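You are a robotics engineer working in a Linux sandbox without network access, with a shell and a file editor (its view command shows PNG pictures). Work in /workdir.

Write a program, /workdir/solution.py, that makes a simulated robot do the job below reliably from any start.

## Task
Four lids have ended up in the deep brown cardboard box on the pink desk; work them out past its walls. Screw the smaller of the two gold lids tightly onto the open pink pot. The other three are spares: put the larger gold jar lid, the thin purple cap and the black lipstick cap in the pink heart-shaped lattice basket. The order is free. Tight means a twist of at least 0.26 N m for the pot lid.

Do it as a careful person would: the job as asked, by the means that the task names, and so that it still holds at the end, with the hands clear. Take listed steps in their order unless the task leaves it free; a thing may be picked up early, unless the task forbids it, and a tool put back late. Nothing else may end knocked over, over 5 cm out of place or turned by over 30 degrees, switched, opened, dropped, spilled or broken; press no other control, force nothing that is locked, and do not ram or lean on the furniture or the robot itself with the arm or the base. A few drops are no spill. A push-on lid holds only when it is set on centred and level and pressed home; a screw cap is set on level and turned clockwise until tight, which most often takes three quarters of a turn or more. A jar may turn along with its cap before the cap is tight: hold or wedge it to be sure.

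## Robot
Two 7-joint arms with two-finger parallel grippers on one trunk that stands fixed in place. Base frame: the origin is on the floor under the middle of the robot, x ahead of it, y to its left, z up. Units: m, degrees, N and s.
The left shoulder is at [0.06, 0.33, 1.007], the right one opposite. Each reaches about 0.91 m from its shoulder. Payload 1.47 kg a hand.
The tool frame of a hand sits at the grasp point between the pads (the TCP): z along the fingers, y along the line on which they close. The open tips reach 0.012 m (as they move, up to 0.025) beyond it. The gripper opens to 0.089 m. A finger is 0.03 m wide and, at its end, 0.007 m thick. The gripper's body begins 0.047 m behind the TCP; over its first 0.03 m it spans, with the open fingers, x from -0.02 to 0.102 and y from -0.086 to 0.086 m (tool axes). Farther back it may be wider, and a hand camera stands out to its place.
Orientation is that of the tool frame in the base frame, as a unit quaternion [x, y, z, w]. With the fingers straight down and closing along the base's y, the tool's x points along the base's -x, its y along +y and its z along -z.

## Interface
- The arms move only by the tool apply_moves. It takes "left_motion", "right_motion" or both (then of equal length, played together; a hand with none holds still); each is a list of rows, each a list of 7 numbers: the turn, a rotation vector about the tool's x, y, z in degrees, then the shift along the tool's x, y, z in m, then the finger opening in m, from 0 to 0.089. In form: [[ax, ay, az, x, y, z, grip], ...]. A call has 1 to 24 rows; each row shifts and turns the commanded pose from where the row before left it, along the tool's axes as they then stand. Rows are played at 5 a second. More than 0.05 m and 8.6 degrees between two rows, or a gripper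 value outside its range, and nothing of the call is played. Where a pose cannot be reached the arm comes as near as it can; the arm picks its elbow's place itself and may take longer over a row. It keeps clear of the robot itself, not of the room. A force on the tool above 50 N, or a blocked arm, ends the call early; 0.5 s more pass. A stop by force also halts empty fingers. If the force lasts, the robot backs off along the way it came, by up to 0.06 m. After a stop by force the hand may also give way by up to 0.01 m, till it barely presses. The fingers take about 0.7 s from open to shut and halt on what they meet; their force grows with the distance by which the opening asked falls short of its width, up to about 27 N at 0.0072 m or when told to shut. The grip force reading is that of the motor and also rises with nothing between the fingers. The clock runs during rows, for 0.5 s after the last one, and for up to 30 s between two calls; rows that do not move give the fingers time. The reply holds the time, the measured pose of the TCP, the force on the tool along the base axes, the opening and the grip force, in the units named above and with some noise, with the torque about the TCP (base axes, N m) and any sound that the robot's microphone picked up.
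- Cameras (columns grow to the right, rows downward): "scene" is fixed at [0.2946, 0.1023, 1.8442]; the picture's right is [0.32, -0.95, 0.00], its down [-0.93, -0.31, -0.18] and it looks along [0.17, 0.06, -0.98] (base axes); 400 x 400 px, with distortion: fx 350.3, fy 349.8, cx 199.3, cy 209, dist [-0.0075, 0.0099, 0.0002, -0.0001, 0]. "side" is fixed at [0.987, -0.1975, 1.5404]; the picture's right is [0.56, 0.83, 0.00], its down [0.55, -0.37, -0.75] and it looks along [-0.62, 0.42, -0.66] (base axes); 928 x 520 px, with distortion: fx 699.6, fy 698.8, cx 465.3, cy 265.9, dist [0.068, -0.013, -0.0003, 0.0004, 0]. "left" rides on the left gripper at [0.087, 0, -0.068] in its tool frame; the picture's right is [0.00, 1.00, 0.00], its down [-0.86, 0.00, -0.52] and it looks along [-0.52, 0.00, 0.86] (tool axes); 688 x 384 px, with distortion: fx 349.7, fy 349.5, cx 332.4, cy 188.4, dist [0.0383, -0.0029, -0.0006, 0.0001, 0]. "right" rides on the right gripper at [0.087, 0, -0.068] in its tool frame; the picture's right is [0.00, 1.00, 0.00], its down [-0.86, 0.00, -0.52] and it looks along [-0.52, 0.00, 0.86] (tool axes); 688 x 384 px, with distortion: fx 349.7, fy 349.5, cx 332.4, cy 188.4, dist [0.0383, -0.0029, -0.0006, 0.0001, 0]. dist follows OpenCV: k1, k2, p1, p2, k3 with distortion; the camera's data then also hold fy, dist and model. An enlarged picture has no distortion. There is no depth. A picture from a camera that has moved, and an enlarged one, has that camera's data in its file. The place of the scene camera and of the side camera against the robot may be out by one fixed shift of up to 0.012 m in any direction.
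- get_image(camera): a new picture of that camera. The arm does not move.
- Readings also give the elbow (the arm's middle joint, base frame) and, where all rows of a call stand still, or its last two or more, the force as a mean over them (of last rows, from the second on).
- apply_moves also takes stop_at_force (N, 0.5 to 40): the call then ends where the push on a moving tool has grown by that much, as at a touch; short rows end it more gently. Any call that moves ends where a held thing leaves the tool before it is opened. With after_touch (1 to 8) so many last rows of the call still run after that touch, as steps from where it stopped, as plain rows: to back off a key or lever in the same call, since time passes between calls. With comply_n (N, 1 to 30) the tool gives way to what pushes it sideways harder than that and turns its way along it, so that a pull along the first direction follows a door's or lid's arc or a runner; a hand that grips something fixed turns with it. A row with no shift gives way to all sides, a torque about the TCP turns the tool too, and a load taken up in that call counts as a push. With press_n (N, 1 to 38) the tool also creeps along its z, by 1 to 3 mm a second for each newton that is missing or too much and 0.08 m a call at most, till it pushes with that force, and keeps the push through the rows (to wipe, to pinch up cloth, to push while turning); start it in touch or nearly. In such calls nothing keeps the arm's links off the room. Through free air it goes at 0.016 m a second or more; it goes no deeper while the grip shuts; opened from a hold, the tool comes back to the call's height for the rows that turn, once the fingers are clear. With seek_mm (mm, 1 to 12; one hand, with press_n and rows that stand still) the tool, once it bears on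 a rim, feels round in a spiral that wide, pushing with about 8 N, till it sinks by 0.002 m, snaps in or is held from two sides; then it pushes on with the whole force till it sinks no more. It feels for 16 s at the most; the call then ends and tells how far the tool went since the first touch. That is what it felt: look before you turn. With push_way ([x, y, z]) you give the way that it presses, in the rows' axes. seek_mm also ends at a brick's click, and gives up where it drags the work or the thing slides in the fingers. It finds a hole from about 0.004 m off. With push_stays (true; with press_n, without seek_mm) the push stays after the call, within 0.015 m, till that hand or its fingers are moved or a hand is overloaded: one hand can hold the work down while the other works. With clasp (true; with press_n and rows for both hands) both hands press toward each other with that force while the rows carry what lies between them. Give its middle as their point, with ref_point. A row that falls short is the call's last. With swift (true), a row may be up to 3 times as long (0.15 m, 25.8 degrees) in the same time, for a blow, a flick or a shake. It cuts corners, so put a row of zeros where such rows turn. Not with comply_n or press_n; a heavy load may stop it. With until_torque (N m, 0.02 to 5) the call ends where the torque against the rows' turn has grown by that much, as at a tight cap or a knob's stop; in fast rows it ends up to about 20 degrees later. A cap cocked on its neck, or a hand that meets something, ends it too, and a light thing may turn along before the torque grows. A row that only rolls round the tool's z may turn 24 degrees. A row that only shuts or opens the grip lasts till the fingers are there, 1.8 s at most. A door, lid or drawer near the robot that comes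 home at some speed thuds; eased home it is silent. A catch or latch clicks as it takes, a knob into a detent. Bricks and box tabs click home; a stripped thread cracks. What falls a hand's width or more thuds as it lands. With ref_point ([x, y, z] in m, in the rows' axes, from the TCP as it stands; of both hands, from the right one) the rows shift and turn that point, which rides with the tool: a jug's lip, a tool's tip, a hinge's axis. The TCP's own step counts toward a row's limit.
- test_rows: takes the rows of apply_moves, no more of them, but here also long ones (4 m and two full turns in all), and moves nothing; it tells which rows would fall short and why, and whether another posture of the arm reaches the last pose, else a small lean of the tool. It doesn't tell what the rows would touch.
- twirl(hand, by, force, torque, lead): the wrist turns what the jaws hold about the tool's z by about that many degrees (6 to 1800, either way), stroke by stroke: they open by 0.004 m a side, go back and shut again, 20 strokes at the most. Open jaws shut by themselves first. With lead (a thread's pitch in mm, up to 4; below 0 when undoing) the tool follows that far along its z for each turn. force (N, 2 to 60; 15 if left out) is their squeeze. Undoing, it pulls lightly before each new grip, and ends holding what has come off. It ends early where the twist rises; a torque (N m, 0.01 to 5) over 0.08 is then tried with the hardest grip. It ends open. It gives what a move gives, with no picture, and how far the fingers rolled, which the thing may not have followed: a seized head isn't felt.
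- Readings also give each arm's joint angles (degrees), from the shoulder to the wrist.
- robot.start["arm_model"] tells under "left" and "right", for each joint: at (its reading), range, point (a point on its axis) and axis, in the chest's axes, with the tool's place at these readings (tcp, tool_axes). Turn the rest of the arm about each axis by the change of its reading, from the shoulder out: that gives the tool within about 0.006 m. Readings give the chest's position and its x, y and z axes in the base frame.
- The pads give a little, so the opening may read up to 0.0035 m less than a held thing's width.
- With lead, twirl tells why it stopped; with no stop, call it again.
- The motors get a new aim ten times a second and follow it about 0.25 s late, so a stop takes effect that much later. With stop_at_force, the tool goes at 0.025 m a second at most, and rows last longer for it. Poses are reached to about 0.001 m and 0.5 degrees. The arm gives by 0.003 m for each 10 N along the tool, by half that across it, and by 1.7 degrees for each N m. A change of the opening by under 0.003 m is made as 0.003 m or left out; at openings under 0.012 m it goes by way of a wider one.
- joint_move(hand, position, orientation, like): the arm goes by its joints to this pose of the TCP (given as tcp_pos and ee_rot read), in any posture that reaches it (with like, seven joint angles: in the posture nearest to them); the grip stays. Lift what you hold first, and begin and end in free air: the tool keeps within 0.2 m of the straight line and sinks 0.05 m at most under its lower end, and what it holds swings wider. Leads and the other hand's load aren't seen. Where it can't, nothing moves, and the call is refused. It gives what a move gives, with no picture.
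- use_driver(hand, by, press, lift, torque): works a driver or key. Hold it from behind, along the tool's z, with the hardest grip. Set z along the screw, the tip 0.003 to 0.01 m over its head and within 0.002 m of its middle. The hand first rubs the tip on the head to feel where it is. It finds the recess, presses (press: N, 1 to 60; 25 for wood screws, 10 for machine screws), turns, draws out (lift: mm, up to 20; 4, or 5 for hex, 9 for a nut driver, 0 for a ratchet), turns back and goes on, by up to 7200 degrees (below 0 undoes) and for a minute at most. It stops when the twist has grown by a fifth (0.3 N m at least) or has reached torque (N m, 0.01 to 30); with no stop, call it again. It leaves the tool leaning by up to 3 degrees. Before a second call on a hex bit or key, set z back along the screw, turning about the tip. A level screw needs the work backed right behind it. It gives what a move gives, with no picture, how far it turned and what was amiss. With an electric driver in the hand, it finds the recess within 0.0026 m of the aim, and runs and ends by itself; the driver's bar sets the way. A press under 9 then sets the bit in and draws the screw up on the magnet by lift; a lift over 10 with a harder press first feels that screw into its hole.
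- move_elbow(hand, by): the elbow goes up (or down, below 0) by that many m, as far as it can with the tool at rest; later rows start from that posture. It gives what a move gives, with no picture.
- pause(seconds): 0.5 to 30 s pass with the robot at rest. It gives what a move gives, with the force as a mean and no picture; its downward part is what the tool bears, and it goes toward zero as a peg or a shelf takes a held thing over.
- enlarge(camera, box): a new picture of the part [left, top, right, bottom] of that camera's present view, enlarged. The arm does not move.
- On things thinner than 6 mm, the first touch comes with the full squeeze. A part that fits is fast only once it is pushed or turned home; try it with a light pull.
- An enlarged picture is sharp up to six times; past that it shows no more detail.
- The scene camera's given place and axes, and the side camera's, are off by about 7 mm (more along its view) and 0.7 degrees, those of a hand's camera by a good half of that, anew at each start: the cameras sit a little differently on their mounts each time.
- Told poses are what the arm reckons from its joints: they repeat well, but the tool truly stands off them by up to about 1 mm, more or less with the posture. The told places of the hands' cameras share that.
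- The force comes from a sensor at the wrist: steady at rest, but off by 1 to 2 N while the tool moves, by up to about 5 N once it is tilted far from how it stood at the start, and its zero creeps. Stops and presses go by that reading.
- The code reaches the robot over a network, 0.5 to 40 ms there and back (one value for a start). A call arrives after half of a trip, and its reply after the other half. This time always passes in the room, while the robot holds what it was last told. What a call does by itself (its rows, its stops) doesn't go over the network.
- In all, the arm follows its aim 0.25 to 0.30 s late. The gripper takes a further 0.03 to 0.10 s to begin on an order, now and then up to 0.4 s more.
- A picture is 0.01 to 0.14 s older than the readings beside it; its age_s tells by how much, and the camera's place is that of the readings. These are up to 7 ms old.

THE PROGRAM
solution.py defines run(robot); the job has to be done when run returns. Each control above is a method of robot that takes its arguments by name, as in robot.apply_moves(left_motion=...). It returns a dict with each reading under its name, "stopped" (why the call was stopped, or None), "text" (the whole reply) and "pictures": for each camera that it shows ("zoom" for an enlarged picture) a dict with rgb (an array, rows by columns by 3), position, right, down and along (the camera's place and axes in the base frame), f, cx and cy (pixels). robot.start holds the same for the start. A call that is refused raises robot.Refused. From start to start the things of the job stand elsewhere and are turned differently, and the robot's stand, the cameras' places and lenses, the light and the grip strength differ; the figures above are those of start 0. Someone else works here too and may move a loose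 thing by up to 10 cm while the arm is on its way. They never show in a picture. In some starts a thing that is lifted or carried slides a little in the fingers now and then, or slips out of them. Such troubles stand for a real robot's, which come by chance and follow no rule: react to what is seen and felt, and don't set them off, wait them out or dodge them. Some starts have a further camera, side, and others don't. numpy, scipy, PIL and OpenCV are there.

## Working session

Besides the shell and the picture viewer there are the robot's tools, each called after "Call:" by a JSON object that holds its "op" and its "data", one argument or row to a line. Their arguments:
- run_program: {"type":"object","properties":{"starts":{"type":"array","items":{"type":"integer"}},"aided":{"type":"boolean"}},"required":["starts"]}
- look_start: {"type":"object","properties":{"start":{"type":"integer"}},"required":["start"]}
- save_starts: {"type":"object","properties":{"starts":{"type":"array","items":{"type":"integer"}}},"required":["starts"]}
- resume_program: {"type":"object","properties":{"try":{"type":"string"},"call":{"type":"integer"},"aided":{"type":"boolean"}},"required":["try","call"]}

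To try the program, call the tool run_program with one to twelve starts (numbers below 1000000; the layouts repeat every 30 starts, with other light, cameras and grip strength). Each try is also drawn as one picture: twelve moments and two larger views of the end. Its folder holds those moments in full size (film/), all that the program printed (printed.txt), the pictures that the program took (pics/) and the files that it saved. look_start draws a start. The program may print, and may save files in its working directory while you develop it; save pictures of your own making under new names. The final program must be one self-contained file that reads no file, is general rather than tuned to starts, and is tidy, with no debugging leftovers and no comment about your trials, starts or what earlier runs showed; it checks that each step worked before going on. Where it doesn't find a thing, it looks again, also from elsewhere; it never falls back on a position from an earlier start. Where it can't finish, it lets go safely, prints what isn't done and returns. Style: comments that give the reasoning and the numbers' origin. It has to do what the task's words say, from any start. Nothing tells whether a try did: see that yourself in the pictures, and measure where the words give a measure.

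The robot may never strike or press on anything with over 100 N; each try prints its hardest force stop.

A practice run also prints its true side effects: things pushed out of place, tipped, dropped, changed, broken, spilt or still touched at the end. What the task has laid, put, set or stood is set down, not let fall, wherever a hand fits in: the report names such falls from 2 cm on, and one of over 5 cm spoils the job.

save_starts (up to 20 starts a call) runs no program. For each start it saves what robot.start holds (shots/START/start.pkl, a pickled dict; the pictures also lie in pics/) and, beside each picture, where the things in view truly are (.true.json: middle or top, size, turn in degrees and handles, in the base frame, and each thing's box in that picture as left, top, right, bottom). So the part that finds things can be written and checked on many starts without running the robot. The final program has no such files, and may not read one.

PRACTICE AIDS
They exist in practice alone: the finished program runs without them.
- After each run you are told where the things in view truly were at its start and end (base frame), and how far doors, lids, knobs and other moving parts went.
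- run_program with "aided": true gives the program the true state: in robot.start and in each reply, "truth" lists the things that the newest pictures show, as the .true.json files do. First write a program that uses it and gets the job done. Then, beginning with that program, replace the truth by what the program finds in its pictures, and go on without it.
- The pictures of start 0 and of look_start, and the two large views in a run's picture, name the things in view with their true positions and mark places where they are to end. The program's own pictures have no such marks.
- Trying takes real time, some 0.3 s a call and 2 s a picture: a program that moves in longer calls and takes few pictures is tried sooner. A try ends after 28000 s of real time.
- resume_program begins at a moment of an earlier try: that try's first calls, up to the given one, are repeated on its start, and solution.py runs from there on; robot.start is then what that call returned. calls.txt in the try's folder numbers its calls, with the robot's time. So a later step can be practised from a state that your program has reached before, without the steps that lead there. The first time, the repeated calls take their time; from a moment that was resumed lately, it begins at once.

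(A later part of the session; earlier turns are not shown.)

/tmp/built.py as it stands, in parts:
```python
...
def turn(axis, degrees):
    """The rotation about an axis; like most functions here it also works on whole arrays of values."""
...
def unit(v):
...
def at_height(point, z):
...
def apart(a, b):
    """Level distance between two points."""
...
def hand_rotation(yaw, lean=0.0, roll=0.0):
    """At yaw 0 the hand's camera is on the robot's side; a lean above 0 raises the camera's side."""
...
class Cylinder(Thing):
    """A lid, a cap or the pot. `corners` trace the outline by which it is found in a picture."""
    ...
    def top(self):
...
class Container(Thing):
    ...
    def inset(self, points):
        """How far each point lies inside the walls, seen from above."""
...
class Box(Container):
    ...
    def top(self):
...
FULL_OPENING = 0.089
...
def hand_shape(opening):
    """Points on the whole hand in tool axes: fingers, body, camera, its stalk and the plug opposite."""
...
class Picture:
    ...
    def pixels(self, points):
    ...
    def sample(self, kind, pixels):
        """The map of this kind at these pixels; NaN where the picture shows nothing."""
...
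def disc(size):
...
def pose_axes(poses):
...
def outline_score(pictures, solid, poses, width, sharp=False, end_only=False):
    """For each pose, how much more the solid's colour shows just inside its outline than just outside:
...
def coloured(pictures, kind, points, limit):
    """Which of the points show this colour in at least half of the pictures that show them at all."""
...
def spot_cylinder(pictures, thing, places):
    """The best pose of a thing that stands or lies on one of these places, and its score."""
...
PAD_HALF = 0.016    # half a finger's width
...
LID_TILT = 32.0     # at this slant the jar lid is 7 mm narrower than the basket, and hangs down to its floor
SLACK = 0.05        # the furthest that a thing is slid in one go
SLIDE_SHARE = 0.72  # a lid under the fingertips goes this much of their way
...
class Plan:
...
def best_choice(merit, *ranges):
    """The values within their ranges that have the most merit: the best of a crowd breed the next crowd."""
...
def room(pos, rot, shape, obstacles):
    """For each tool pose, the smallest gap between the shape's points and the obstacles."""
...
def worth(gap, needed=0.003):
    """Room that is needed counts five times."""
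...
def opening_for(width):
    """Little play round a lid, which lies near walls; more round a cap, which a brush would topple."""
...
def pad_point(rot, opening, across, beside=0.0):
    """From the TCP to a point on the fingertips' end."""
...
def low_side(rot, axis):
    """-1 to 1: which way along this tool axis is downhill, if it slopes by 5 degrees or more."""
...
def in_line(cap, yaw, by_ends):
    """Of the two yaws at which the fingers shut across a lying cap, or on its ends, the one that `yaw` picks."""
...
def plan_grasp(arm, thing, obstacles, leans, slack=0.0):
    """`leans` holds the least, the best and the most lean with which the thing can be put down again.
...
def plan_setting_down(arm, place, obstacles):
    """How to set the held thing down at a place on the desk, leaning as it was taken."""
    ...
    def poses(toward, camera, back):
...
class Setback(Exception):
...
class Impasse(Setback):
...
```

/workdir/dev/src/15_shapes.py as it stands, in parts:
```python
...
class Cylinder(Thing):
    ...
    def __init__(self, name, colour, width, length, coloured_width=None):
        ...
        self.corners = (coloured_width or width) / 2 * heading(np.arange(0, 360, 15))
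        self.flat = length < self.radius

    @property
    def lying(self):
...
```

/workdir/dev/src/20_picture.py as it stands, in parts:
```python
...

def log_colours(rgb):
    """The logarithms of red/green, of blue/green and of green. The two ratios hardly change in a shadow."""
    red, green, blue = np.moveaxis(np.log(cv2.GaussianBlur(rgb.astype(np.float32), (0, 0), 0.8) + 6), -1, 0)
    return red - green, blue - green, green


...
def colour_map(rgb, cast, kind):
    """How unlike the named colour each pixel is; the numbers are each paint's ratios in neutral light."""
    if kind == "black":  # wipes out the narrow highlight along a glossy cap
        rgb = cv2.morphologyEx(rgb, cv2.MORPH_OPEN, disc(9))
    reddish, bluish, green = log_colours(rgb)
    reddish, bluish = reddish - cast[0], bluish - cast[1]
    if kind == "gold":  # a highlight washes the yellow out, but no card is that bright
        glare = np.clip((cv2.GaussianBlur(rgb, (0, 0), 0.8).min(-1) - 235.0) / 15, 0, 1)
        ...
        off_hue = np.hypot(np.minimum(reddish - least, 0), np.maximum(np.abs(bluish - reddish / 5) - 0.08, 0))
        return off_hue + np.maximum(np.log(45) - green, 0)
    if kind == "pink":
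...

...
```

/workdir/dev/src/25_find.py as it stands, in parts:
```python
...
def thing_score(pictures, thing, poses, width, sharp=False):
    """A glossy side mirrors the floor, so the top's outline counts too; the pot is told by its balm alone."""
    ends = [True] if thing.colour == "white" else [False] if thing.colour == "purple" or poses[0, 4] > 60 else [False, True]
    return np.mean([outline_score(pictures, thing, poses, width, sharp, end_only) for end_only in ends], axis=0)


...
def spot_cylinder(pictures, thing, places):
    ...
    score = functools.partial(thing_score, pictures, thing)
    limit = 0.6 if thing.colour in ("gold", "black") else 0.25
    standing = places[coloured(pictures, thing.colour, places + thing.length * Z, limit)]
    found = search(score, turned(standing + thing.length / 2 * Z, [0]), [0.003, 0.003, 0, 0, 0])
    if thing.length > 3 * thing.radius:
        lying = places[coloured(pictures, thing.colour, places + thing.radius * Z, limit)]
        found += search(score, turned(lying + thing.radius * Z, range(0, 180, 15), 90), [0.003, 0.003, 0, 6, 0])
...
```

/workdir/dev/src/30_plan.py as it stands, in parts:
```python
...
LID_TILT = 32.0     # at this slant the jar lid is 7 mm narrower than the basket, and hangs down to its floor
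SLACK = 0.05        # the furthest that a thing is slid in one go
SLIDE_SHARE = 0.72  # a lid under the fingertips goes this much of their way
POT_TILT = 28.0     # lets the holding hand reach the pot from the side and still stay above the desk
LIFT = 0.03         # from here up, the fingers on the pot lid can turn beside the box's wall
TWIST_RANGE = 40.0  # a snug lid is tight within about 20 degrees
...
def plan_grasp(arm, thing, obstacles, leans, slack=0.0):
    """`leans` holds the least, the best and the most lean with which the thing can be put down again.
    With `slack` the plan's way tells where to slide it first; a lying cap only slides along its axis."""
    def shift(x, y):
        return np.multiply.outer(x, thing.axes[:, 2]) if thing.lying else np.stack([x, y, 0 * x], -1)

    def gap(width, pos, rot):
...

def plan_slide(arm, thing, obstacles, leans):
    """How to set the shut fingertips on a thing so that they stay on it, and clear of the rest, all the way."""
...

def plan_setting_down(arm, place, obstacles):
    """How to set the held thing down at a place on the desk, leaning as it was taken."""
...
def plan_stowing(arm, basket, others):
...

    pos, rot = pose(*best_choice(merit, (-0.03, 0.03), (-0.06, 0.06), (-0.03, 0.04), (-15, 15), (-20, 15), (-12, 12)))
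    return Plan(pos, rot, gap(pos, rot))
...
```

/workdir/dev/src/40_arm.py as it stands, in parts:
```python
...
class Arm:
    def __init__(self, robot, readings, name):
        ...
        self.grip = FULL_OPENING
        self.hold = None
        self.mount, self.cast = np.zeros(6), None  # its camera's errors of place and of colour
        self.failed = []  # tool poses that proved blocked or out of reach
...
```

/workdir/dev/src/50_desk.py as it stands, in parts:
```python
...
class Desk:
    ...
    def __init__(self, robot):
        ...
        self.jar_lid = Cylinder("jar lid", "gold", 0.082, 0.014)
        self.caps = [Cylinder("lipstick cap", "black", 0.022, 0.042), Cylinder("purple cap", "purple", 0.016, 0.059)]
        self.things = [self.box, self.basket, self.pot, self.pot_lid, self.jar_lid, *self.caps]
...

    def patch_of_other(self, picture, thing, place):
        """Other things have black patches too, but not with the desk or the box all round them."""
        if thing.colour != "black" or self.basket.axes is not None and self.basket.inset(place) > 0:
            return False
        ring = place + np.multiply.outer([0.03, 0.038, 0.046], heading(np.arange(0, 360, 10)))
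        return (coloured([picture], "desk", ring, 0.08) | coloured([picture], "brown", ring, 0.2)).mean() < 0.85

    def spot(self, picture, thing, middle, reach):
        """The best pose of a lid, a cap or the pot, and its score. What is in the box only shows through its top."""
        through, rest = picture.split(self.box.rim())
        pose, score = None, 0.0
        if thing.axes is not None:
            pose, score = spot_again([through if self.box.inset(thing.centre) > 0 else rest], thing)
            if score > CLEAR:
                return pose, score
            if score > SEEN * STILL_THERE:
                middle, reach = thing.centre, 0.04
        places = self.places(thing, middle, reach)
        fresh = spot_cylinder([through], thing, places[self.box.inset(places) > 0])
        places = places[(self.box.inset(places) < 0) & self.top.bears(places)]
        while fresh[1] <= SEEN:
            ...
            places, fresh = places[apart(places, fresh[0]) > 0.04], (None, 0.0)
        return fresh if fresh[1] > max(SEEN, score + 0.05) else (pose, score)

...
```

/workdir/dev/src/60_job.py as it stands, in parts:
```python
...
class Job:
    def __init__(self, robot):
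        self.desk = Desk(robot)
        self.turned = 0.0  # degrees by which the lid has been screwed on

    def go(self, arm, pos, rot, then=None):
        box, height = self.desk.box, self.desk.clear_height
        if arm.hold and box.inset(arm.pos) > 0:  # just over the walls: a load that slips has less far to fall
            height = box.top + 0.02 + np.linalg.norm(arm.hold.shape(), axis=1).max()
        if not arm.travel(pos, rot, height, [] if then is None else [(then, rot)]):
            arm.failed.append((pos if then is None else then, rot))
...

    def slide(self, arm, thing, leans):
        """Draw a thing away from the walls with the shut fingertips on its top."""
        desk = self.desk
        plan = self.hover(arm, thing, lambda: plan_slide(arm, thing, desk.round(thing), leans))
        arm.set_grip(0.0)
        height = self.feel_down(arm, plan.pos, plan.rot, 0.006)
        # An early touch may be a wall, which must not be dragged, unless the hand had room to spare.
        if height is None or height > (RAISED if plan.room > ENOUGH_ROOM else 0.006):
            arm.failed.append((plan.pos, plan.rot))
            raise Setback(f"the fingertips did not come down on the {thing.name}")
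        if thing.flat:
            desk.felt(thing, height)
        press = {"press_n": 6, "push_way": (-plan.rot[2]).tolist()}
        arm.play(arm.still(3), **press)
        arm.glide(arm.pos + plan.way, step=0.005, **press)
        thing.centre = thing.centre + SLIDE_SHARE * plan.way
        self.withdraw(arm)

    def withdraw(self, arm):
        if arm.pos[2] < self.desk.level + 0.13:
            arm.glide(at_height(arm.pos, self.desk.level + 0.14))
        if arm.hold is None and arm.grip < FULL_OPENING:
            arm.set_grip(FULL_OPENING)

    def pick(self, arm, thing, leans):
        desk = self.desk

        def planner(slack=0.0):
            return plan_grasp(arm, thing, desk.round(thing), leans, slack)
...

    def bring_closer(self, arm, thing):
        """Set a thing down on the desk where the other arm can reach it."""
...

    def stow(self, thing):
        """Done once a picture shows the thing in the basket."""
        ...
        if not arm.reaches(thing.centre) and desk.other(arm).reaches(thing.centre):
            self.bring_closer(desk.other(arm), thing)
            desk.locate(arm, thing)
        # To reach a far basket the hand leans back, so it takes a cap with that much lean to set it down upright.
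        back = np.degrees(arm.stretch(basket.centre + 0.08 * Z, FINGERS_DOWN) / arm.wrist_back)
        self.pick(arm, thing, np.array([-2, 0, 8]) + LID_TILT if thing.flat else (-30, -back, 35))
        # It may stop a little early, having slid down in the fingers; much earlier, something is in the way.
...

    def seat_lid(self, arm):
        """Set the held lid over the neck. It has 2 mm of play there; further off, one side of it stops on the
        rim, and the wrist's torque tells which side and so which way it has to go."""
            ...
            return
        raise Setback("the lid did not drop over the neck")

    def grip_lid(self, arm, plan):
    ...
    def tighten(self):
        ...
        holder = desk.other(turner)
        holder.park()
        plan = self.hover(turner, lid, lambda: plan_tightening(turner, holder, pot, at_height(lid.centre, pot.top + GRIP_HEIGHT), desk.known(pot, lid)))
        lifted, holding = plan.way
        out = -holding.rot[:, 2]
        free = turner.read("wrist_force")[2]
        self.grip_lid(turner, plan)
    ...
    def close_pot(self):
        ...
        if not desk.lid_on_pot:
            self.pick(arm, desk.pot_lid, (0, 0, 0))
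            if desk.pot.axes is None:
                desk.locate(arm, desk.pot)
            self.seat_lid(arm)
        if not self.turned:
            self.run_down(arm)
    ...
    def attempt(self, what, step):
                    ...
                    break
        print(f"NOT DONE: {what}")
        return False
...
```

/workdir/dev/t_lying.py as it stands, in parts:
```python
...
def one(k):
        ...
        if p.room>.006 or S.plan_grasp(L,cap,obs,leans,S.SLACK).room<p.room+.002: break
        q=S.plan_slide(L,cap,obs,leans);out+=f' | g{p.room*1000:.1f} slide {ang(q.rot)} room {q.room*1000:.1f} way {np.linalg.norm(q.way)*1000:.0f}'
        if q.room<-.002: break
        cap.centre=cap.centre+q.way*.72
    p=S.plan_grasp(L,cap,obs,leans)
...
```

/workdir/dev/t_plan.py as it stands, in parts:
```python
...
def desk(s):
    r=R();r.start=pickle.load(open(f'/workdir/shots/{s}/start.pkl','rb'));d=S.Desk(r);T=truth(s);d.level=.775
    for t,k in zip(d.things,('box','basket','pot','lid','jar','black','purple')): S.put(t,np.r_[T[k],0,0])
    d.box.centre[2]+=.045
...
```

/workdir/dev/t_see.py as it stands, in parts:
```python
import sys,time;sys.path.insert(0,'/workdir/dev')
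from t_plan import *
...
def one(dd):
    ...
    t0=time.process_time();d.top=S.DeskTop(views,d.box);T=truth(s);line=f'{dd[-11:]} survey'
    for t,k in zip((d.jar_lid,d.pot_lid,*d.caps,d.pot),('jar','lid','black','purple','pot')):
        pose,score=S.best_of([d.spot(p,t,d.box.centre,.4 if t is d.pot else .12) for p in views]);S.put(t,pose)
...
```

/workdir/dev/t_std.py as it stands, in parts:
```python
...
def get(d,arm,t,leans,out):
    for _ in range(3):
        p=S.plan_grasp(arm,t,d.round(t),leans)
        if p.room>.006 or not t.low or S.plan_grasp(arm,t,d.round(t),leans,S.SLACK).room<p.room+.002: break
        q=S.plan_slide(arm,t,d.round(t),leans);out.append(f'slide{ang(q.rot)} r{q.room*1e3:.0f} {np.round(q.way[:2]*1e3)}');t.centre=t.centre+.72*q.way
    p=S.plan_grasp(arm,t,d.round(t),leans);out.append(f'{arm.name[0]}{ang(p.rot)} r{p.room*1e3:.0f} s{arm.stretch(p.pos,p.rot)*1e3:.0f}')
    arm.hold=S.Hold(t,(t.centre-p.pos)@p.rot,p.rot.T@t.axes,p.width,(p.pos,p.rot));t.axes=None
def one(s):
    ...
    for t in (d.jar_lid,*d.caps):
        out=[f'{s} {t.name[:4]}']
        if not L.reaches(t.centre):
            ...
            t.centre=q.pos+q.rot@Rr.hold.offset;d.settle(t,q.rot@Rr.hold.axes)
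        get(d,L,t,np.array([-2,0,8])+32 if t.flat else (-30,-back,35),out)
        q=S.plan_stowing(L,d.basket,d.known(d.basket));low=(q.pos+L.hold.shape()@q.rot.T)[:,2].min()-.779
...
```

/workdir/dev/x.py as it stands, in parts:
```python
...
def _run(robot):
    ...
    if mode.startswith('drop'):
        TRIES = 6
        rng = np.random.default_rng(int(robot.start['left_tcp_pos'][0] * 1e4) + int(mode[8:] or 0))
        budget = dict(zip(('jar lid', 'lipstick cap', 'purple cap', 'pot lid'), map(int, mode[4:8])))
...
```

```bash
cd /workdir; cat dev/ed.py; cat > /tmp/e1.py <<'E'
import sys;sys.path.insert(0,'/workdir/dev')
from ed import ed
ed('20',
'''def log_colours(rgb):
    """The logarithms of red/green, of blue/green and of green. The two ratios hardly change in a shadow."""
    red, green, blue = np.moveaxis(np.log(cv2.GaussianBlur(rgb.astype(np.float32), (0, 0), 0.8) + 6), -1, 0)
''','''def log_colours(rgb, blur=0.8, offset=6.0):
    """The logarithms of red/green, of blue/green and of green. The two ratios hardly change in a shadow;
    the blur and the offset keep the grain of dark pixels down."""
    red, green, blue = np.moveaxis(np.log(cv2.GaussianBlur(rgb.astype(np.float32), (0, 0), blur) + offset), -1, 0)
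''',
'''    if kind == "black":  # wipes out the narrow highlight along a glossy cap
        rgb = cv2.morphologyEx(rgb, cv2.MORPH_OPEN, disc(9))
    reddish, bluish, green = log_colours(rgb)
    reddish, bluish = reddish - cast[0], bluish - cast[1]
''','''    dark = kind in ("black", "hueless")
    reddish, bluish, green = log_colours(rgb, 1.2, 1.5) if dark else log_colours(rgb)
    reddish, bluish = reddish - cast[0], bluish - cast[1]
    if dark:
        hue = np.hypot(np.maximum(np.abs(reddish - 0.2) - 0.15, 0), bluish - 0.03)
        shade = cv2.morphologyEx(green, cv2.MORPH_OPEN, disc(9))  # without the narrow highlight along a glossy cap
        if kind == "black":
            return np.minimum(hue, 0.6) + np.maximum(shade - np.log(10), 0) / 2
        return cv2.dilate(hue + np.maximum(shade - np.log(70), 0) / 2, disc(5))  # without the seams between two colours
''',
'''    if kind == "black":
        return np.hypot(reddish - 0.13, bluish) + np.clip(green - np.log(25), 0, 1.6) / 3
''','',
'np.log(45) - green','np.log(30) - green')
ed('25',
'''    return np.mean([outline_score(pictures, thing, poses, width, sharp, end_only) for end_only in ends], axis=0)
''','''    score = np.mean([outline_score(pictures, thing, poses, width, sharp, end_only) for end_only in ends], axis=0)
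    if thing.colour != "black" or sharp:
        return score
    # A shadow can be as dark as the black cap, but it keeps the hue of what it falls on.
    shares = np.linspace(-0.3, 0.3, 5) if lying else np.array([0.5])
    spine = poses[:, None, :3] + shares[:, None] * thing.length * pose_axes(poses)[:, None, :, 2]
    hues = np.array([picture.sample("hueless", picture.pixels(spine)) for picture in pictures])
    return score * np.nan_to_num(np.clip((0.5 - hues) / 0.2, 0, 1)).mean((0, 2))
''',
'''    ends = [True] if thing.colour == "white" else [False] if thing.colour == "purple" or poses[0, 4] > 60 else [False, True]
''','''    lying = poses[0, 4] > 60
    ends = [True] if thing.colour == "white" else [False] if thing.colour == "purple" or lying else [False, True]
''',
'''    limit = 0.6 if thing.colour in ("gold", "black") else 0.25
    standing = places[coloured(pictures, thing.colour, places + thing.length * Z, limit)]
''','''    kind, limit = {"gold": ("gold", 0.6), "black": ("hueless", 0.5)}.get(thing.colour, (thing.colour, 0.25))
    standing = places[coloured(pictures, kind, places + thing.length * Z, limit)]
''',
'coloured(pictures, thing.colour, places + thing.radius * Z, limit)','coloured(pictures, kind, places + thing.radius * Z, limit)')
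ed('15','''        self.flat = length < self.radius
''','''        self.flat = length < self.radius
        self.upturned = None  # whether a lid lies hollow side up, once that has been felt
''')
ed('40','''                self.hold = None
                raise Setback(f"the {thing.name} slipped''','''                self.hold = thing.upturned = None
                raise Setback(f"the {thing.name} slipped''')
ed('50',
'''[Cylinder("lipstick cap", "black", 0.022, 0.042), Cylinder("purple cap", "purple", 0.016, 0.059)]''',
'''[Cylinder("purple cap", "purple", 0.016, 0.059), Cylinder("lipstick cap", "black", 0.022, 0.042)]''',
('    def patch_of_other','    def spot('),'',
('        places = places[(self.box.inset(places) < 0) & self.top.bears(places)]','        return fresh if'),
'''        if fresh[1] <= SEEN:
            wanted = (self.box.inset(places) < 0) & self.top.bears(places)
            if thing.colour == "black":  # other things have black patches too, most of all on their sides
                in_basket = self.basket.axes is not None and self.basket.inset(places) > 0
                steep = apart(places, picture.place) < 0.6 * (picture.place[2] - self.level)
                wanted &= in_basket | (steep & (self.top.free(places) > 0.004))
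            fresh = spot_cylinder([rest], thing, places[wanted])
''')
ed('30',
'''SLACK = 0.05        # the furthest that a thing is slid in one go
''','''SLACK = 0.06        # the furthest that a thing is moved to make room round it
''',
'''SLIDE_SHARE = 0.72  # a lid under the fingertips goes this much of their way
''','''SLIDE_SHARE = 0.72  # a lid under the fingertips goes this much of their way
MAX_ROLL = 0.02     # a stroke: should the cap jam, the box is not dragged far
''',
'''    With `slack` the plan's way tells where to slide it first; a lying cap only slides along its axis."""
    def shift(x, y):
        return np.multiply.outer(x, thing.axes[:, 2]) if thing.lying else np.stack([x, y, 0 * x], -1)
''','''    With `slack` the plan's way tells where to move it first: a lid slides any way, a lying cap only rolls."""
    def shift(x, y):
        return np.multiply.outer(x, np.cross(Z, thing.axes[:, 2])) if thing.lying else np.stack([x, y, 0 * x], -1)
''',
('def plan_slide(','def plan_setting_down('),
'''def stroke_room(pos, rot, way, obstacles):
    return np.min([room(pos + share * way, rot, hand_shape(0.0), obstacles) for share in (0, 0.5, 1)], axis=0)


def plan_slide(arm, lid, way, obstacles):
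    """How to set the shut fingertips' lowest corner on a lid so that they stay on it, and clear of the rest, all the way."""
    way = way / SLIDE_SHARE

    def pose(x, y, yaw, lean):
        rot = hand_rotation(yaw, lean)
        return at_height(lid.centre, lid.top) + np.stack([x, y, 0 * x], -1) - pad_point(rot, 0.0, PAD_HALF * low_side(rot, 0)), rot

    def merit(x, y, yaw, lean):
        pos, rot = pose(x, y, yaw, lean)
        slip = (1 - SLIDE_SHARE) * way
        off_middle = np.maximum(np.hypot(x, y), np.hypot(x + slip[0], y + slip[1]))
        return (worth(stroke_room(pos, rot, way, obstacles)) - 0.0002 * lean - 0.1 * off_middle
                - np.maximum(off_middle - lid.radius + 0.01, 0) - arm.strain(pos, rot) - arm.strain(pos + way, rot))

    pos, rot = pose(*best_choice(merit, (-0.025, 0.025), (-0.025, 0.025), (-90, 270), (0, 35)))
    return Plan(pos, rot, stroke_room(pos, rot, way, obstacles), way)


def plan_roll(arm, cap, way, obstacles):
    """A lying cap grips the card too well to slide, so it is rolled under the shut fingertips' long edge.
    It goes half of their way, and the stroke ends when it has fallen back to their rear corner."""
    def stroke(along, start, yaw, lean, roll):
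        yaw = in_line(cap, yaw, True)
        rot = hand_rotation(yaw, lean, roll)
        edge = rot[..., 0] * np.sign(rot[..., 0] @ way)[..., None]
        contact = cap.centre + np.multiply.outer(along, cap.axes[:, 2]) - cap.radius * hand_rotation(yaw, lean)[..., 2]
        pos = contact - start[..., None] * edge - pad_point(rot, 0.0, 0.0, 0.007 * low_side(rot, 1))
        rolled = np.minimum(start + PAD_HALF + 0.002, min(np.linalg.norm(way), MAX_ROLL))
        return pos, rot, rolled[..., None] * (unit(way) + edge)

    def merit(along, start, yaw, lean, roll):
        pos, rot, path = stroke(along, start, yaw, lean, roll)
        gap = stroke_room(pos, rot, path, obstacles)
        return (0.2 * gap - 4 * np.maximum(0.003 - gap, 0) + 0.3 * np.linalg.norm(path, axis=1) - 0.1 * np.abs(along)
                - 0.02 * np.abs(start) - 0.0001 * (np.abs(lean) + np.abs(roll)) - arm.strain(pos, rot))

    inner = cap.length / 2 - 0.005
    choice = best_choice(merit, (-inner, inner), (0.003 - PAD_HALF, 0.01), (-90, 270), (-22, 22), (-30, 30))
    pos, rot, path = (part[0] for part in stroke(*choice[:, None]))
    return Plan(pos, rot, stroke_room(pos, rot, path, obstacles), path)


''',
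'(-15, 15), (-20, 15), (-12, 12)))','(-15, 15), (-20, 15), (-14, 14)))')
ed('60',
'TRIES = 6\n','TRIES = 4           # at a step in one round; a step that fails is tried again after the others\nROUNDS = 2\n',
('    def slide(self','    def withdraw('),
'''    def slide(self, arm, thing, leans):
        """Draw a thing away from the walls with the shut fingertips on its top. That also tells which way up a lid lies."""
        desk = self.desk
        if apart(desk.box.centre, self.box_place) > 0.03:
            raise Impasse("the box goes along with what is drawn over its floor")

        def planner():
            way = plan_grasp(arm, thing, desk.round(thing), leans, SLACK).way
            return (plan_slide if thing.flat else plan_roll)(arm, thing, way, desk.round(thing))

        plan = self.hover(arm, thing, planner)
        arm.set_grip(0.0)
        height = self.feel_down(arm, plan.pos, plan.rot, 0.006 + thing.length * thing.flat)
        # An early touch may be a wall, which must not be dragged, unless the hand had room to spare.
        if height is None or height > (RAISED if plan.room > ENOUGH_ROOM else 0.006):
            arm.failed.append((plan.pos, plan.rot))
            raise Setback(f"the fingertips did not come down on the {thing.name}")
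        if thing.flat:
            thing.upturned = height < -thing.length / 2
            if not thing.upturned:
                desk.felt(thing, height)
        press = {"press_n": 6 if thing.flat else 3, "push_way": (-plan.rot[2]).tolist()}
        arm.play(arm.still(3), **press)
        arm.glide(arm.pos + plan.way, step=0.005, **press)
        thing.centre = thing.centre + at_height(plan.way, 0) * (SLIDE_SHARE if thing.flat else 0.5)
        self.withdraw(arm)

''',
'''        for _ in range(3):
            gap = planner().room
            if gap > ENOUGH_ROOM or not thing.low or planner(SLACK).room < gap + 0.002:
                break
''','''        for _ in range(6):
            gap = planner().room
            unfelt = thing is desk.pot_lid and thing.upturned is None
            if not unfelt and (gap > ENOUGH_ROOM or not thing.low or planner(SLACK).room < gap + 0.002):
                break
''',
('    def bring_closer(','    def stow('),
'''    def set_aside(self, arm):
        """Set the held thing down on the desk where both arms can reach it."""
        plan = plan_setting_down(arm, self.desk.bare_place(), self.desk.known())
        arm.hold.origin = (plan.pos, plan.rot)
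        self.put_back(arm)

''',
'''            self.bring_closer(desk.other(arm), thing)
''','''            self.pick(desk.other(arm), thing, (0, 0, 35) if thing.flat else (-30, 0, 35))
            self.set_aside(desk.other(arm))
''',
'''        # To reach a far basket the hand leans back, so it takes a cap with that much lean to set it down upright.
''','''        # To reach a far basket the hand leans back. It takes a cap with that much lean, to set it down upright;
        # the lid has to hang steeper then, since the leaning hand takes up more of the basket's width.
''',
'np.array([-2, 0, 8]) + LID_TILT if','np.array([-2, 0, 8]) + LID_TILT + 1.3 * back if',
'''    def seat_lid(self, arm):
''','''    def turn_over(self, giver):
        """Pass the held lid to the other hand, which comes from the opposite side with its fingers crosswise.
        That is done over the box, which would catch it."""
        desk, hold, taker = self.desk, giver.hold, self.desk.other(giver)
        place = at_height(desk.box.centre, desk.clear_height)
        giving, taking = (hand_rotation(90 * np.sign(arm.shoulder[1]), 90) @ turn(Z, 45) for arm in (giver, taker))
        pos = place - taking @ (hold.offset * Z)
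        self.go(giver, place - giving @ hold.offset, giving)
        try:
            taker.set_grip(opening_for(hold.width))
            self.go(taker, pos - 0.06 * taking[:, 2], taking, then=pos)
            if taker.glide(pos, taking, stop_at_force=TOUCH):
                raise Setback("the other hand did not get round the lid")
            giver.check_hold()
            hold.thing.axes = giving @ hold.axes
            self.take(taker, hold.thing, hold.width)
            taker.hold.origin, hold.thing.upturned = hold.origin, False
        finally:
            free = giver if taker.hold else taker
            free.set_grip(FULL_OPENING)
            free.glide(free.pos - 0.08 * free.rot[:, 2])
            free.park()

    def seat_lid(self, arm):
''',
'''        raise Setback("the lid did not drop over the neck")
''','''        lid.upturned = None
        raise Setback("the lid did not drop over the neck")
''',
'''            self.turned = 0.0
            raise Setback("the thread has not taken")
''','''            holder.park()
            self.turned, desk.lid_on_pot, lid.upturned = 0.0, False, None
            self.set_aside(turner)
            raise Setback("the thread has not taken")
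''',
'''            self.pick(arm, desk.pot_lid, (0, 0, 0))
''','''            self.pick(arm, desk.pot_lid, (0, 0, 0))
            if desk.pot_lid.upturned:
                self.turn_over(arm)
                arm = desk.other(arm)
''',
'''        self.turned = 0.0  # degrees by which the lid has been screwed on
''','''        self.turned = 0.0  # degrees by which the lid has been screwed on
        self.box_place = None  # where the box stood at first

    def begin(self):
        self.desk.survey()
        self.box_place = self.desk.box.centre
''',
('        print(f"NOT DONE: {what}")',None),
'''        return False


def run(robot):
    job = Job(robot)
    desk = job.desk
    # The jar lid goes first, to lie flat in the basket; the purple cap's shaded side could pass for the black cap.
    steps = {f"put the {thing.name} in the basket": functools.partial(job.stow, thing) for thing in (desk.jar_lid, *desk.caps)}
    steps["screw the lid onto the pot"] = job.close_pot
    if job.attempt("survey the desk", job.begin):
        for _ in range(ROUNDS):
            steps = {what: step for what, step in steps.items() if not job.attempt(what, step)}
    for arm in desk.arms:
        job.attempt(f"move the {arm.name} hand clear", arm.park)
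    for what in steps:
        print(f"NOT DONE: {what}")
''')
E
python3 /tmp/e1.py; sed -i "s/('box','basket','pot','lid','jar','black','purple')/('box','basket','pot','lid','jar','purple','black')/" dev/t_plan.py; sed -i "s/('jar','lid','black','purple','pot')/('jar','lid','purple','black','pot')/" dev/t_see.py
python3 - <<'E'
s=open('/workdir/dev/t_std.py').read()
s=s.replace("S.plan_slide(arm,t,d.round(t),leans)","S.plan_slide(arm,t,S.plan_grasp(arm,t,d.round(t),leans,S.SLACK).way,d.round(t))").replace("np.array([-2,0,8])+32 if","np.array([-2,0,8])+32+1.3*back if").replace("out=[f'{s} {t.name[:4]}']","out=[f'{s} {t.name[:4]} b{back:.0f}']")
open('/workdir/dev/t_std.py','w').write(s)
s=open('/workdir/dev/t_lying.py').read()
s=s.replace("range(3):","range(6):").replace("S.plan_slide(L,cap,obs,leans)","S.plan_roll(L,cap,S.plan_grasp(L,cap,obs,leans,S.SLACK).way,obs)").replace("cap.centre+q.way*.72","cap.centre+S.at_height(q.way,0)*.5").replace("f' | g{p.room*1000:.1f} slide {ang(q.rot)} room {q.room*1000:.1f} way {np.linalg.norm(q.way)*1000:.0f}'","f' |{ang(q.rot)[1]:.0f},{ang(q.rot)[2]:.0f} r{q.room*1000:.0f} d{np.linalg.norm(q.way)*500:.0f}'")
open('/workdir/dev/t_lying.py','w').write(s)
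E
OMP_NUM_THREADS=1 python3 dev/t_std.py
```

```text
def ed(name,*pairs):
    import glob
    p=glob.glob(f'/workdir/dev/src/{name}*')[0] if name[0].isdigit() else name;s=open(p).read()
    for a,b in zip(pairs[::2],pairs[1::2]):
        if isinstance(a,tuple):
            i=s.index(a[0]);j=s.index(a[1],i) if a[1] else len(s);s=s[:i]+b+s[j:]
        else:
            assert s.count(a)==1,(s.count(a),a);s=s.replace(a,b)
    open(p,'w').write(s)
0 jar  b0 slide[182.   0.   0.] r12 [ 16. -21.] l[201.  31.   0.] r10 s0 stow[3. 0. 9.] r2.9 s0 J176 low12 tilt32
0 purp b0 l[196.   0.   0.] r12 s0 stow[354.  -0.  -1.] r3.8 s0 J173 low0 tilt1
0 lips b0 l[166.  -0.   0.] r12 s0 stow[ 2. -6. -2.] r4.1 s0 J180 low0 tilt6
0 potl slide[183.   0.   0.] r12 [-39.  19.] r[235.   0.   0.] r12 s0
3 jar  b0 slide[182.   0.   0.] r12 [ 16. -21.] l[201.  31.   0.] r10 s0 stow[360.   1.  14.] r3.1 s0 J173 low15 tilt33
3 purp b0 l[203.   0.   0.] r12 s0 stow[ 1. -0.  0.] r4.3 s0 J180 low0 tilt0
3 lips b0 l[187.  -0.   0.] r12 s0 stow[346.  -0.   1.] r3.2 s0 J158 low17 tilt1
3 potl slide[270.   0.   0.] r12 [-12.  47.] r[325.   0.   0.] r12 s0
5 jar  b0 slide[179.   0.   0.] r12 [ 14. -21.] l[202.  30.   0.] r10 s0 stow[ 1.  1. 11.] r2.5 s0 J183 low14 tilt31
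5 purp b0 l[183.   0.   0.] r12 s0 stow[345.  -0.  -0.] r3.1 s0 J172 low0 tilt0
5 lips b0 l[157.   0.   0.] r12 s0 stow[347.  -0.   0.] r3.2 s0 J168 low17 tilt0
5 potl slide[270.   0.   0.] r12 [-42.  42.] r[235.   0.   0.] r12 s0
6 jar  b0 slide[180.   0.   0.] r12 [ 16. -21.] l[201.  31.   0.] r10 s0 stow[357.   2.  14.] r3.1 s0 J180 low21 tilt32
6 purp b0 l[193.   0.   0.] r12 s0 stow[346.   0.   0.] r4.1 s0 J173 low0 tilt0
6 lips b0 l[171.  -0.   0.] r12 s0 stow[347.  -0.  -0.] r3.4 s0 J168 low17 tilt0
6 potl slide[270.   0.   0.] r12 [-30.  46.] r[313.   0.   0.] r12 s0
1 jar  b0 slide[181.   0.   0.] r12 [ 16. -21.] l[201.  31.   0.] r10 s0 stow[360.   0.  10.] r3.1 s0 J178 low12 tilt33
1 purp b0 l[203.   0.   0.] r12 s0 stow[350.  -1.  -2.] r4.8 s0 J173 low0 tilt2
1 lips b0 l[167.  -0.   0.] r12 s0 stow[350.  -0.  -0.] r3.2 s0 J169 low17 tilt0
1 potl slide[180.   0.   0.] r12 [-40.  27.] r[302.   0.   0.] r12 s0
2 jar  b0 slide[178.   0.   0.] r12 [ 16. -20.] l[201.  32.   0.] r9 s0 stow[ 0.  0. 13.] r3.1 s0 J178 low14 tilt34
2 purp b0 l[163.  -0.   0.] r12 s0 stow[345.  -0.  -0.] r4.5 s0 J168 low0 tilt0
2 lips b0 l[187.  -0.   0.] r12 s0 stow[345.   0.   0.] r3.7 s0 J163 low18 tilt0
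2 potl slide[270.   0.   0.] r12 [-44.  42.] r[232.   0.   0.] r12 s0
14 jar  b0 slide[178.   0.   0.] r12 [ 17. -21.] l[200.  32.   0.] r10 s0 stow[ 1.  0. 13.] r3.2 s0 J175 low12 tilt34
14 purp b0 l[188.  -0.   0.] r12 s0 stow[350.  -0.  -0.] r4.8 s0 J168 low0 tilt0
14 lips b0 l[202.   0.   0.] r12 s0 stow[ 0. -4.  1.] r3.2 s0 J179 low0 tilt4
14 potl slide[270.   0.   0.] r12 [-44.  42.] r[232.   0.   0.] r12 s0
10 jar  b16 slide[277.   0.   0.] r12 [ -4. -27.] r[211.  12.   0.] r11 s0 down [ 0.573 -0.025] slide[151.   0.   0.] r12 [ 28. -18.] l[99. 51.  0.] r5 s0 stow[351. -19.  -8.] r3.0 s0 J181 low40 tilt70
10 purp b16 r[170.   0.   0.] r12 s0 down [ 0.565 -0.03 ] l[ 99. -16.   0.] r12 s0 stow[346. -19.  -2.] r3.8 s0 J179 low9 tilt3
10 lips b16 r[164.  -0.   0.] r12 s0 down [ 0.565 -0.03 ] l[246. -16.   0.] r12 s0 stow[352. -18.  -3.] r3.0 s0 J180 low17 tilt3
10 potl slide[270.   0.   0.] r12 [-44.  42.] r[232.   0.   0.] r12 s0
```

```bash
cd /workdir; time OMP_NUM_THREADS=1 python3 dev/t_lying.py
```

```text
0 lips [ 44. -66.] y90 |0,13 r12 d20 |-0,0 r12 d20 => w0.022 [270.  -0.   0.] room 11.2 cover 8.0 stow room 3.2 low 17 t5
0 lips [ 51. -91.] y113 |-1,20 r10 d16 |-0,19 r8 d10 => w0.022 [113.  11.   0.] room 3.0 cover 3.9 stow room 3.4 low 2 t7
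0 lips [-15. -17.] y145 => w0.022 [145.  -0.   0.] room 12.0 cover 8.0 stow room 3.1 low 17 t2
0 lips [-16.  61.] y170 |0,0 r12 d20 => w0.022 [170.   1.   0.] room 7.3 cover 4.1 stow room 3.1 low 20 t4
0 lips [-25.  34.] y97 => w0.042 [187.  -0.   0.] room 8.7 cover 4.0 stow room 3.4 low 5 t2
0 lips [-6. 89.] y127 |7,-16 r11 d20 => w0.022 [127.  -2.   0.] room 10.3 cover 4.1 stow room 3.1 low 17 t3
0 lips [-68.  63.] y87 |-7,-0 r3 d18 |-1,0 r12 d20 |0,-0 r12 d20 |-0,0 r12 d8 => w0.022 [87.  0.  0.] room 12.0 cover 8.0 stow room 3.1 low 17 t9
0 lips [1. 7.] y33 => w0.022 [213.   3.   0.] room 12.0 cover 7.9 stow room 3.0 low 17 t1
0 purp [ 27. -56.] y47 => w0.059 [137.   8.   0.] room 12.0 cover 4.2 stow room 3.0 low 0 t1
0 purp [-12.  57.] y92 |-0,0 r12 d8 => w0.016 [92.  0.  0.] room 12.0 cover 5.0 stow room 3.8 low 16 t4
0 purp [-21.  44.] y80 |0,-0 r12 d16 => w0.016 [80.  0.  0.] room 12.0 cover 5.0 stow room 3.2 low 14 t3
0 purp [-65.  -8.] y61 |-7,2 r3 d20 => w0.059 [151.  -8.   0.] room 8.8 cover 4.0 stow room 3.0 low 0 t3
0 purp [-7. -4.] y15 => w0.016 [195.   3.   0.] room 12.0 cover 4.9 stow room 3.1 low 14 t1
0 purp [33. 82.] y1 |-2,0 r11 d20 |0,0 r12 d20 |0,-0 r12 d8 => w0.016 [ 1. -0.  0.] room 12.0 cover 5.0 stow room 3.1 low 15 t7
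0 purp [53. 88.] y29 |-0,-25 r11 d18 => w0.016 [209.  35.   0.] room 2.9 cover 3.6 stow room 3.1 low 0 t4
0 purp [55. 18.] y115 => w0.059 [205.  10.   0.] room 8.2 cover 4.0 stow room 3.6 low 0 t1
1 lips [-54. 105.] y-1 |-9,16 r3 d12 |-4,14 r3 d20 |0,20 r12 d20 |-0,21 r12 d20 => w0.022 [179.   0.   0.] room 11.7 cover 8.0 stow room 3.1 low 17 t9
1 lips [-74.  41.] y87 => w0.042 [177. -20.   0.] room 1.5 cover 4.1 stow room 3.0 low 17 t2
1 lips [-74.  50.] y87 |-9,-1 r3 d13 |-1,0 r7 d20 |0,-0 r12 d20 |-0,0 r12 d20 => w0.022 [87.  0.  0.] room 12.0 cover 8.0 stow room 3.1 low 17 t9
1 lips [-74. -57.] y86 |-11,-0 r3 d13 |-1,0 r7 d20 |0,0 r12 d20 |-0,0 r12 d20 => w0.022 [266.  -0.   0.] room 12.0 cover 8.0 stow room 3.0 low 17 t10
1 lips [-75. -64.] y91 |21,0 r3 d15 |0,-0 r7 d20 |0,-0 r12 d20 |0,-0 r12 d18 => w0.022 [271.  -0.   0.] room 12.0 cover 8.0 stow room 3.0 low 17 t10
1 lips [74. 22.] y92 |22,-0 r3 d15 => w0.042 [182.   4.   0.] room 12.0 cover 4.0 stow room 2.2 low 0 t3
1 lips [74. 32.] y91 |22,0 r3 d15 => w0.042 [ 1. -0.  0.] room 9.5 cover 6.8 stow room 3.1 low 16 t4
1 lips [75. 56.] y90 |22,-0 r3 d15 |4,0 r8 d20 |-0,-0 r12 d20 |0,0 r12 d20 => w0.022 [90.  0.  0.] room 12.0 cover 8.0 stow room 3.0 low 17 t10
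1 purp [  48. -107.] y-2 |9,0 r3 d9 |14,0 r3 d20 |1,-23 r11 d20 |0,23 r12 d20 => w0.016 [178.   2.   0.] room 8.8 cover 4.9 stow room 3.2 low 13 t10
1 purp [ -12. -107.] y-3 |22,0 r3 d11 |6,0 r3 d20 |-0,0 r12 d20 |-0,0 r12 d20 => w0.016 [177.   0.   0.] room 12.0 cover 5.0 stow room 3.3 low 7 t10
1 purp [ -31. -107.] y-1 |12,-0 r3 d9 |19,0 r3 d20 |1,0 r12 d20 |-0,0 r12 d20 => w0.016 [179.  -0.   0.] room 8.3 cover 5.0 stow room 3.0 low 17 t10
1 purp [ -41. -107.] y-2 |20,-0 r3 d10 |11,12 r3 d20 |0,-0 r12 d20 |-0,-0 r12 d20 => w0.016 [178.   0.   0.] room 9.8 cover 5.0 stow room 3.0 low 12 t11
1 purp [ 77. -74.] y92 |21,0 r3 d12 |6,-0 r4 d20 |0,21 r11 d20 |0,21 r11 d20 => w0.016 [272.   0.   0.] room 11.9 cover 5.0 stow room 3.3 low 15 t10
1 purp [76. 62.] y87 |19,0 r3 d12 |4,-1 r4 d20 |1,0 r12 d20 |0,0 r12 d20 => w0.016 [87.  0.  0.] room 12.0 cover 5.0 stow room 3.2 low 17 t11
1 purp [77. 45.] y92 |17,-0 r3 d10 |8,0 r3 d19 |1,-0 r12 d20 |-0,0 r12 d20 => w0.016 [92.  0.  0.] room 8.8 cover 5.0 stow room 2.9 low 14 t10
1 purp [78.  2.] y90 |15,0 r3 d9 => w0.059 [180.   9.   0.] room 12.0 cover 4.0 stow room 3.6 low 0 t4
2 lips [ 65. 105.] y1 |13,23 r3 d13 |-4,-19 r3 d20 |0,-23 r12 d20 |-0,-23 r12 d20 => w0.022 [1. 0. 0.] room 12.0 cover 8.0 stow room 3.0 low 17 t10
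2 lips [ 74. -94.] y93 |14,24 r3 d14 |8,26 r10 d20 |2,26 r12 d20 |-0,23 r12 d16 => w0.022 [93. 14.  0.] room 12.0 cover 4.0 stow room 3.1 low 3 t9
2 lips [-65. 105.] y-1 |-11,21 r3 d13 |-3,18 r4 d20 |0,23 r12 d20 |0,23 r12 d20 => w0.022 [179.  -0.   0.] room 12.0 cover 8.0 stow room 3.1 low 18 t9
2 lips [-73. -94.] y85 |-6,20 r3 d12 |-1,19 r4 d20 |-0,23 r12 d20 |0,23 r12 d17 => w0.022 [265.  -0.   0.] room 12.0 cover 4.3 stow room 3.2 low 19 t10
2 lips [-74.  94.] y93 |-10,-21 r3 d13 |-2,-19 r4 d20 |0,-23 r12 d20 |-0,-23 r12 d18 => w0.022 [93.  0.  0.] room 12.0 cover 7.0 stow room 3.1 low 20 t9
2 lips [-74.  95.] y88 |-11,-20 r3 d12 |7,20 r4 d20 |-0,-23 r12 d20 |-0,-23 r12 d20 => w0.022 [88. -0.  0.] room 11.4 cover 8.0 stow room 3.0 low 19 t9
2 lips [-74. -94.] y93 |15,-22 r3 d14 |7,-19 r4 d20 |0,23 r12 d20 |0,23 r12 d20 => w0.022 [273.   0.   0.] room 12.0 cover 8.0 stow room 3.0 low 17 t10
2 lips [-75. -95.] y90 |-11,22 r3 d12 |5,-18 r3 d20 |0,23 r12 d20 |0,23 r12 d20 => w0.022 [270.   0.   0.] room 11.9 cover 8.0 stow room 3.0 low 17 t10
2 purp [ 56. 107.] y-3 |-22,-22 r3 d12 |12,21 r4 d20 |-2,-25 r11 d20 |0,-26 r12 d20 => w0.016 [177.   3.   0.] room 11.2 cover 4.9 stow room 3.0 low 11 t10
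2 purp [-56. 107.] y2 |-24,23 r3 d12 |-11,21 r3 d20 |-3,26 r12 d20 |0,26 r12 d20 => w0.016 [182.   0.   0.] room 11.0 cover 5.0 stow room 3.4 low 15 t11
2 purp [-56. 107.] y3 |-22,22 r3 d11 |-12,21 r4 d20 |-2,25 r10 d20 |-0,26 r12 d20 => w0.016 [183.  -0.   0.] room 11.1 cover 5.0 stow room 3.0 low 14 t10
2 purp [-76.  86.] y87 |-12,-18 r3 d10 |14,16 r3 d20 |-0,-21 r7 d20 |2,-24 r11 d20 => w0.016 [87. -0.  0.] room 9.6 cover 5.0 stow room 3.8 low 15 t10
2 purp [-77.  86.] y89 |-11,-22 r3 d9 |-8,-11 r3 d17 |-0,-20 r5 d20 |1,-25 r10 d20 |2,-24 r10 d7 => w0.016 [89.  0.  0.] room 12.0 cover 5.0 stow room 3.1 low 15 t12
2 purp [-77.  86.] y93 |-7,-22 r3 d9 |-5,-11 r3 d19 |2,-26 r10 d20 |4,-27 r12 d20 => w0.016 [93. -0.  0.] room 9.2 cover 5.0 stow room 3.0 low 17 t10
2 purp [77. 86.] y87 |8,-23 r3 d9 |7,-23 r3 d19 |0,-24 r8 d20 |0,-24 r7 d20 => w0.016 [87.  0.  0.] room 9.1 cover 5.0 stow room 3.0 low 17 t9
2 purp [77. 86.] y88 |7,-22 r3 d9 |9,-21 r3 d19 |0,-25 r8 d20 |0,-25 r8 d20 => w0.016 [88.  0.  0.] room 8.1 cover 5.0 stow room 3.0 low 18 t11
3 lips [ 46. -94.] y141 |-0,-20 r8 d17 => w0.022 [141.  32.   0.] room 3.3 cover 4.0 stow room 3.9 low 0 t4
3 lips [ 6. 97.] y155 |-12,-2 r3 d20 => w0.042 [245.   3.   0.] room 6.9 cover 4.1 stow room 3.0 low 1 t3
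3 lips [-60. -92.] y122 |22,0 r3 d20 |10,-8 r4 d20 |5,-12 r12 d20 => w0.022 [122.   2.   0.] room 9.7 cover 8.0 stow room 3.1 low 17 t8
3 lips [-62. -21.] y23 => w0.022 [23. 11.  0.] room 10.8 cover 4.0 stow room 3.1 low 4 t1
3 lips [-63. -25.] y36 |-0,20 r12 d20 => w0.022 [36. 11.  0.] room 11.4 cover 4.0 stow room 3.1 low 2 t4
3 lips [55. 92.] y125 |22,0 r6 d20 |14,-0 r11 d20 |4,-11 r12 d20 => w0.022 [125.   2.   0.] room 12.0 cover 7.8 stow room 3.6 low 15 t8
3 lips [64. 77.] y9 |0,-22 r12 d20 |0,-22 r12 d14 => w0.022 [189.   0.   0.] room 5.9 cover 4.0 stow room 3.0 low 9 t5
3 lips [71. 93.] y78 |15,-21 r3 d19 |6,-22 r7 d20 |-0,-19 r5 d16 => w0.022 [78. -1.  0.] room 3.0 cover 4.1 stow room 3.0 low 18 t8
3 purp [  32. -102.] y168 |-13,-2 r3 d20 |-1,20 r12 d20 |0,23 r12 d20 => w0.016 [168.   2.   0.] room 9.8 cover 4.5 stow room 3.0 low 3 t8
3 purp [  6. -93.] y146 |11,-7 r11 d20 |-0,16 r12 d20 => w0.016 [146.   2.   0.] room 10.1 cover 4.5 stow room 3.4 low 4 t5
3 purp [ 69. -12.] y71 |14,0 r3 d20 => w0.059 [161.   5.   0.] room 12.0 cover 4.2 stow room 3.0 low 0 t3
3 purp [-35. 108.] y0 |-13,-0 r3 d9 |20,0 r3 d20 |-1,0 r12 d20 |-0,-0 r12 d20 => w0.016 [180.   0.   0.] room 7.7 cover 5.0 stow room 3.0 low 13 t9
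3 purp [-39.  93.] y34 |-16,-2 r4 d20 |-12,-5 r11 d20 => w0.059 [124. -10.   0.] room 11.8 cover 4.0 stow room 6.1 low 0 t5
3 purp [-56. -37.] y152 |-0,-25 r12 d20 => w0.016 [152.   0.   0.] room 12.0 cover 5.0 stow room 3.0 low 17 t3
3 purp [-72.  64.] y102 |15,-4 r3 d20 |-0,-18 r11 d20 |2,-23 r12 d20 => w0.016 [102.  -0.   0.] room 9.1 cover 4.0 stow room 3.0 low 17 t8
3 purp [-74.  18.] y98 |22,-5 r3 d15 => w0.059 [188.  -4.   0.] room 12.0 cover 4.0 stow room 4.0 low 0 t4
real	3m39.915s
user	6m33.902s
sys	0m34.941s
```

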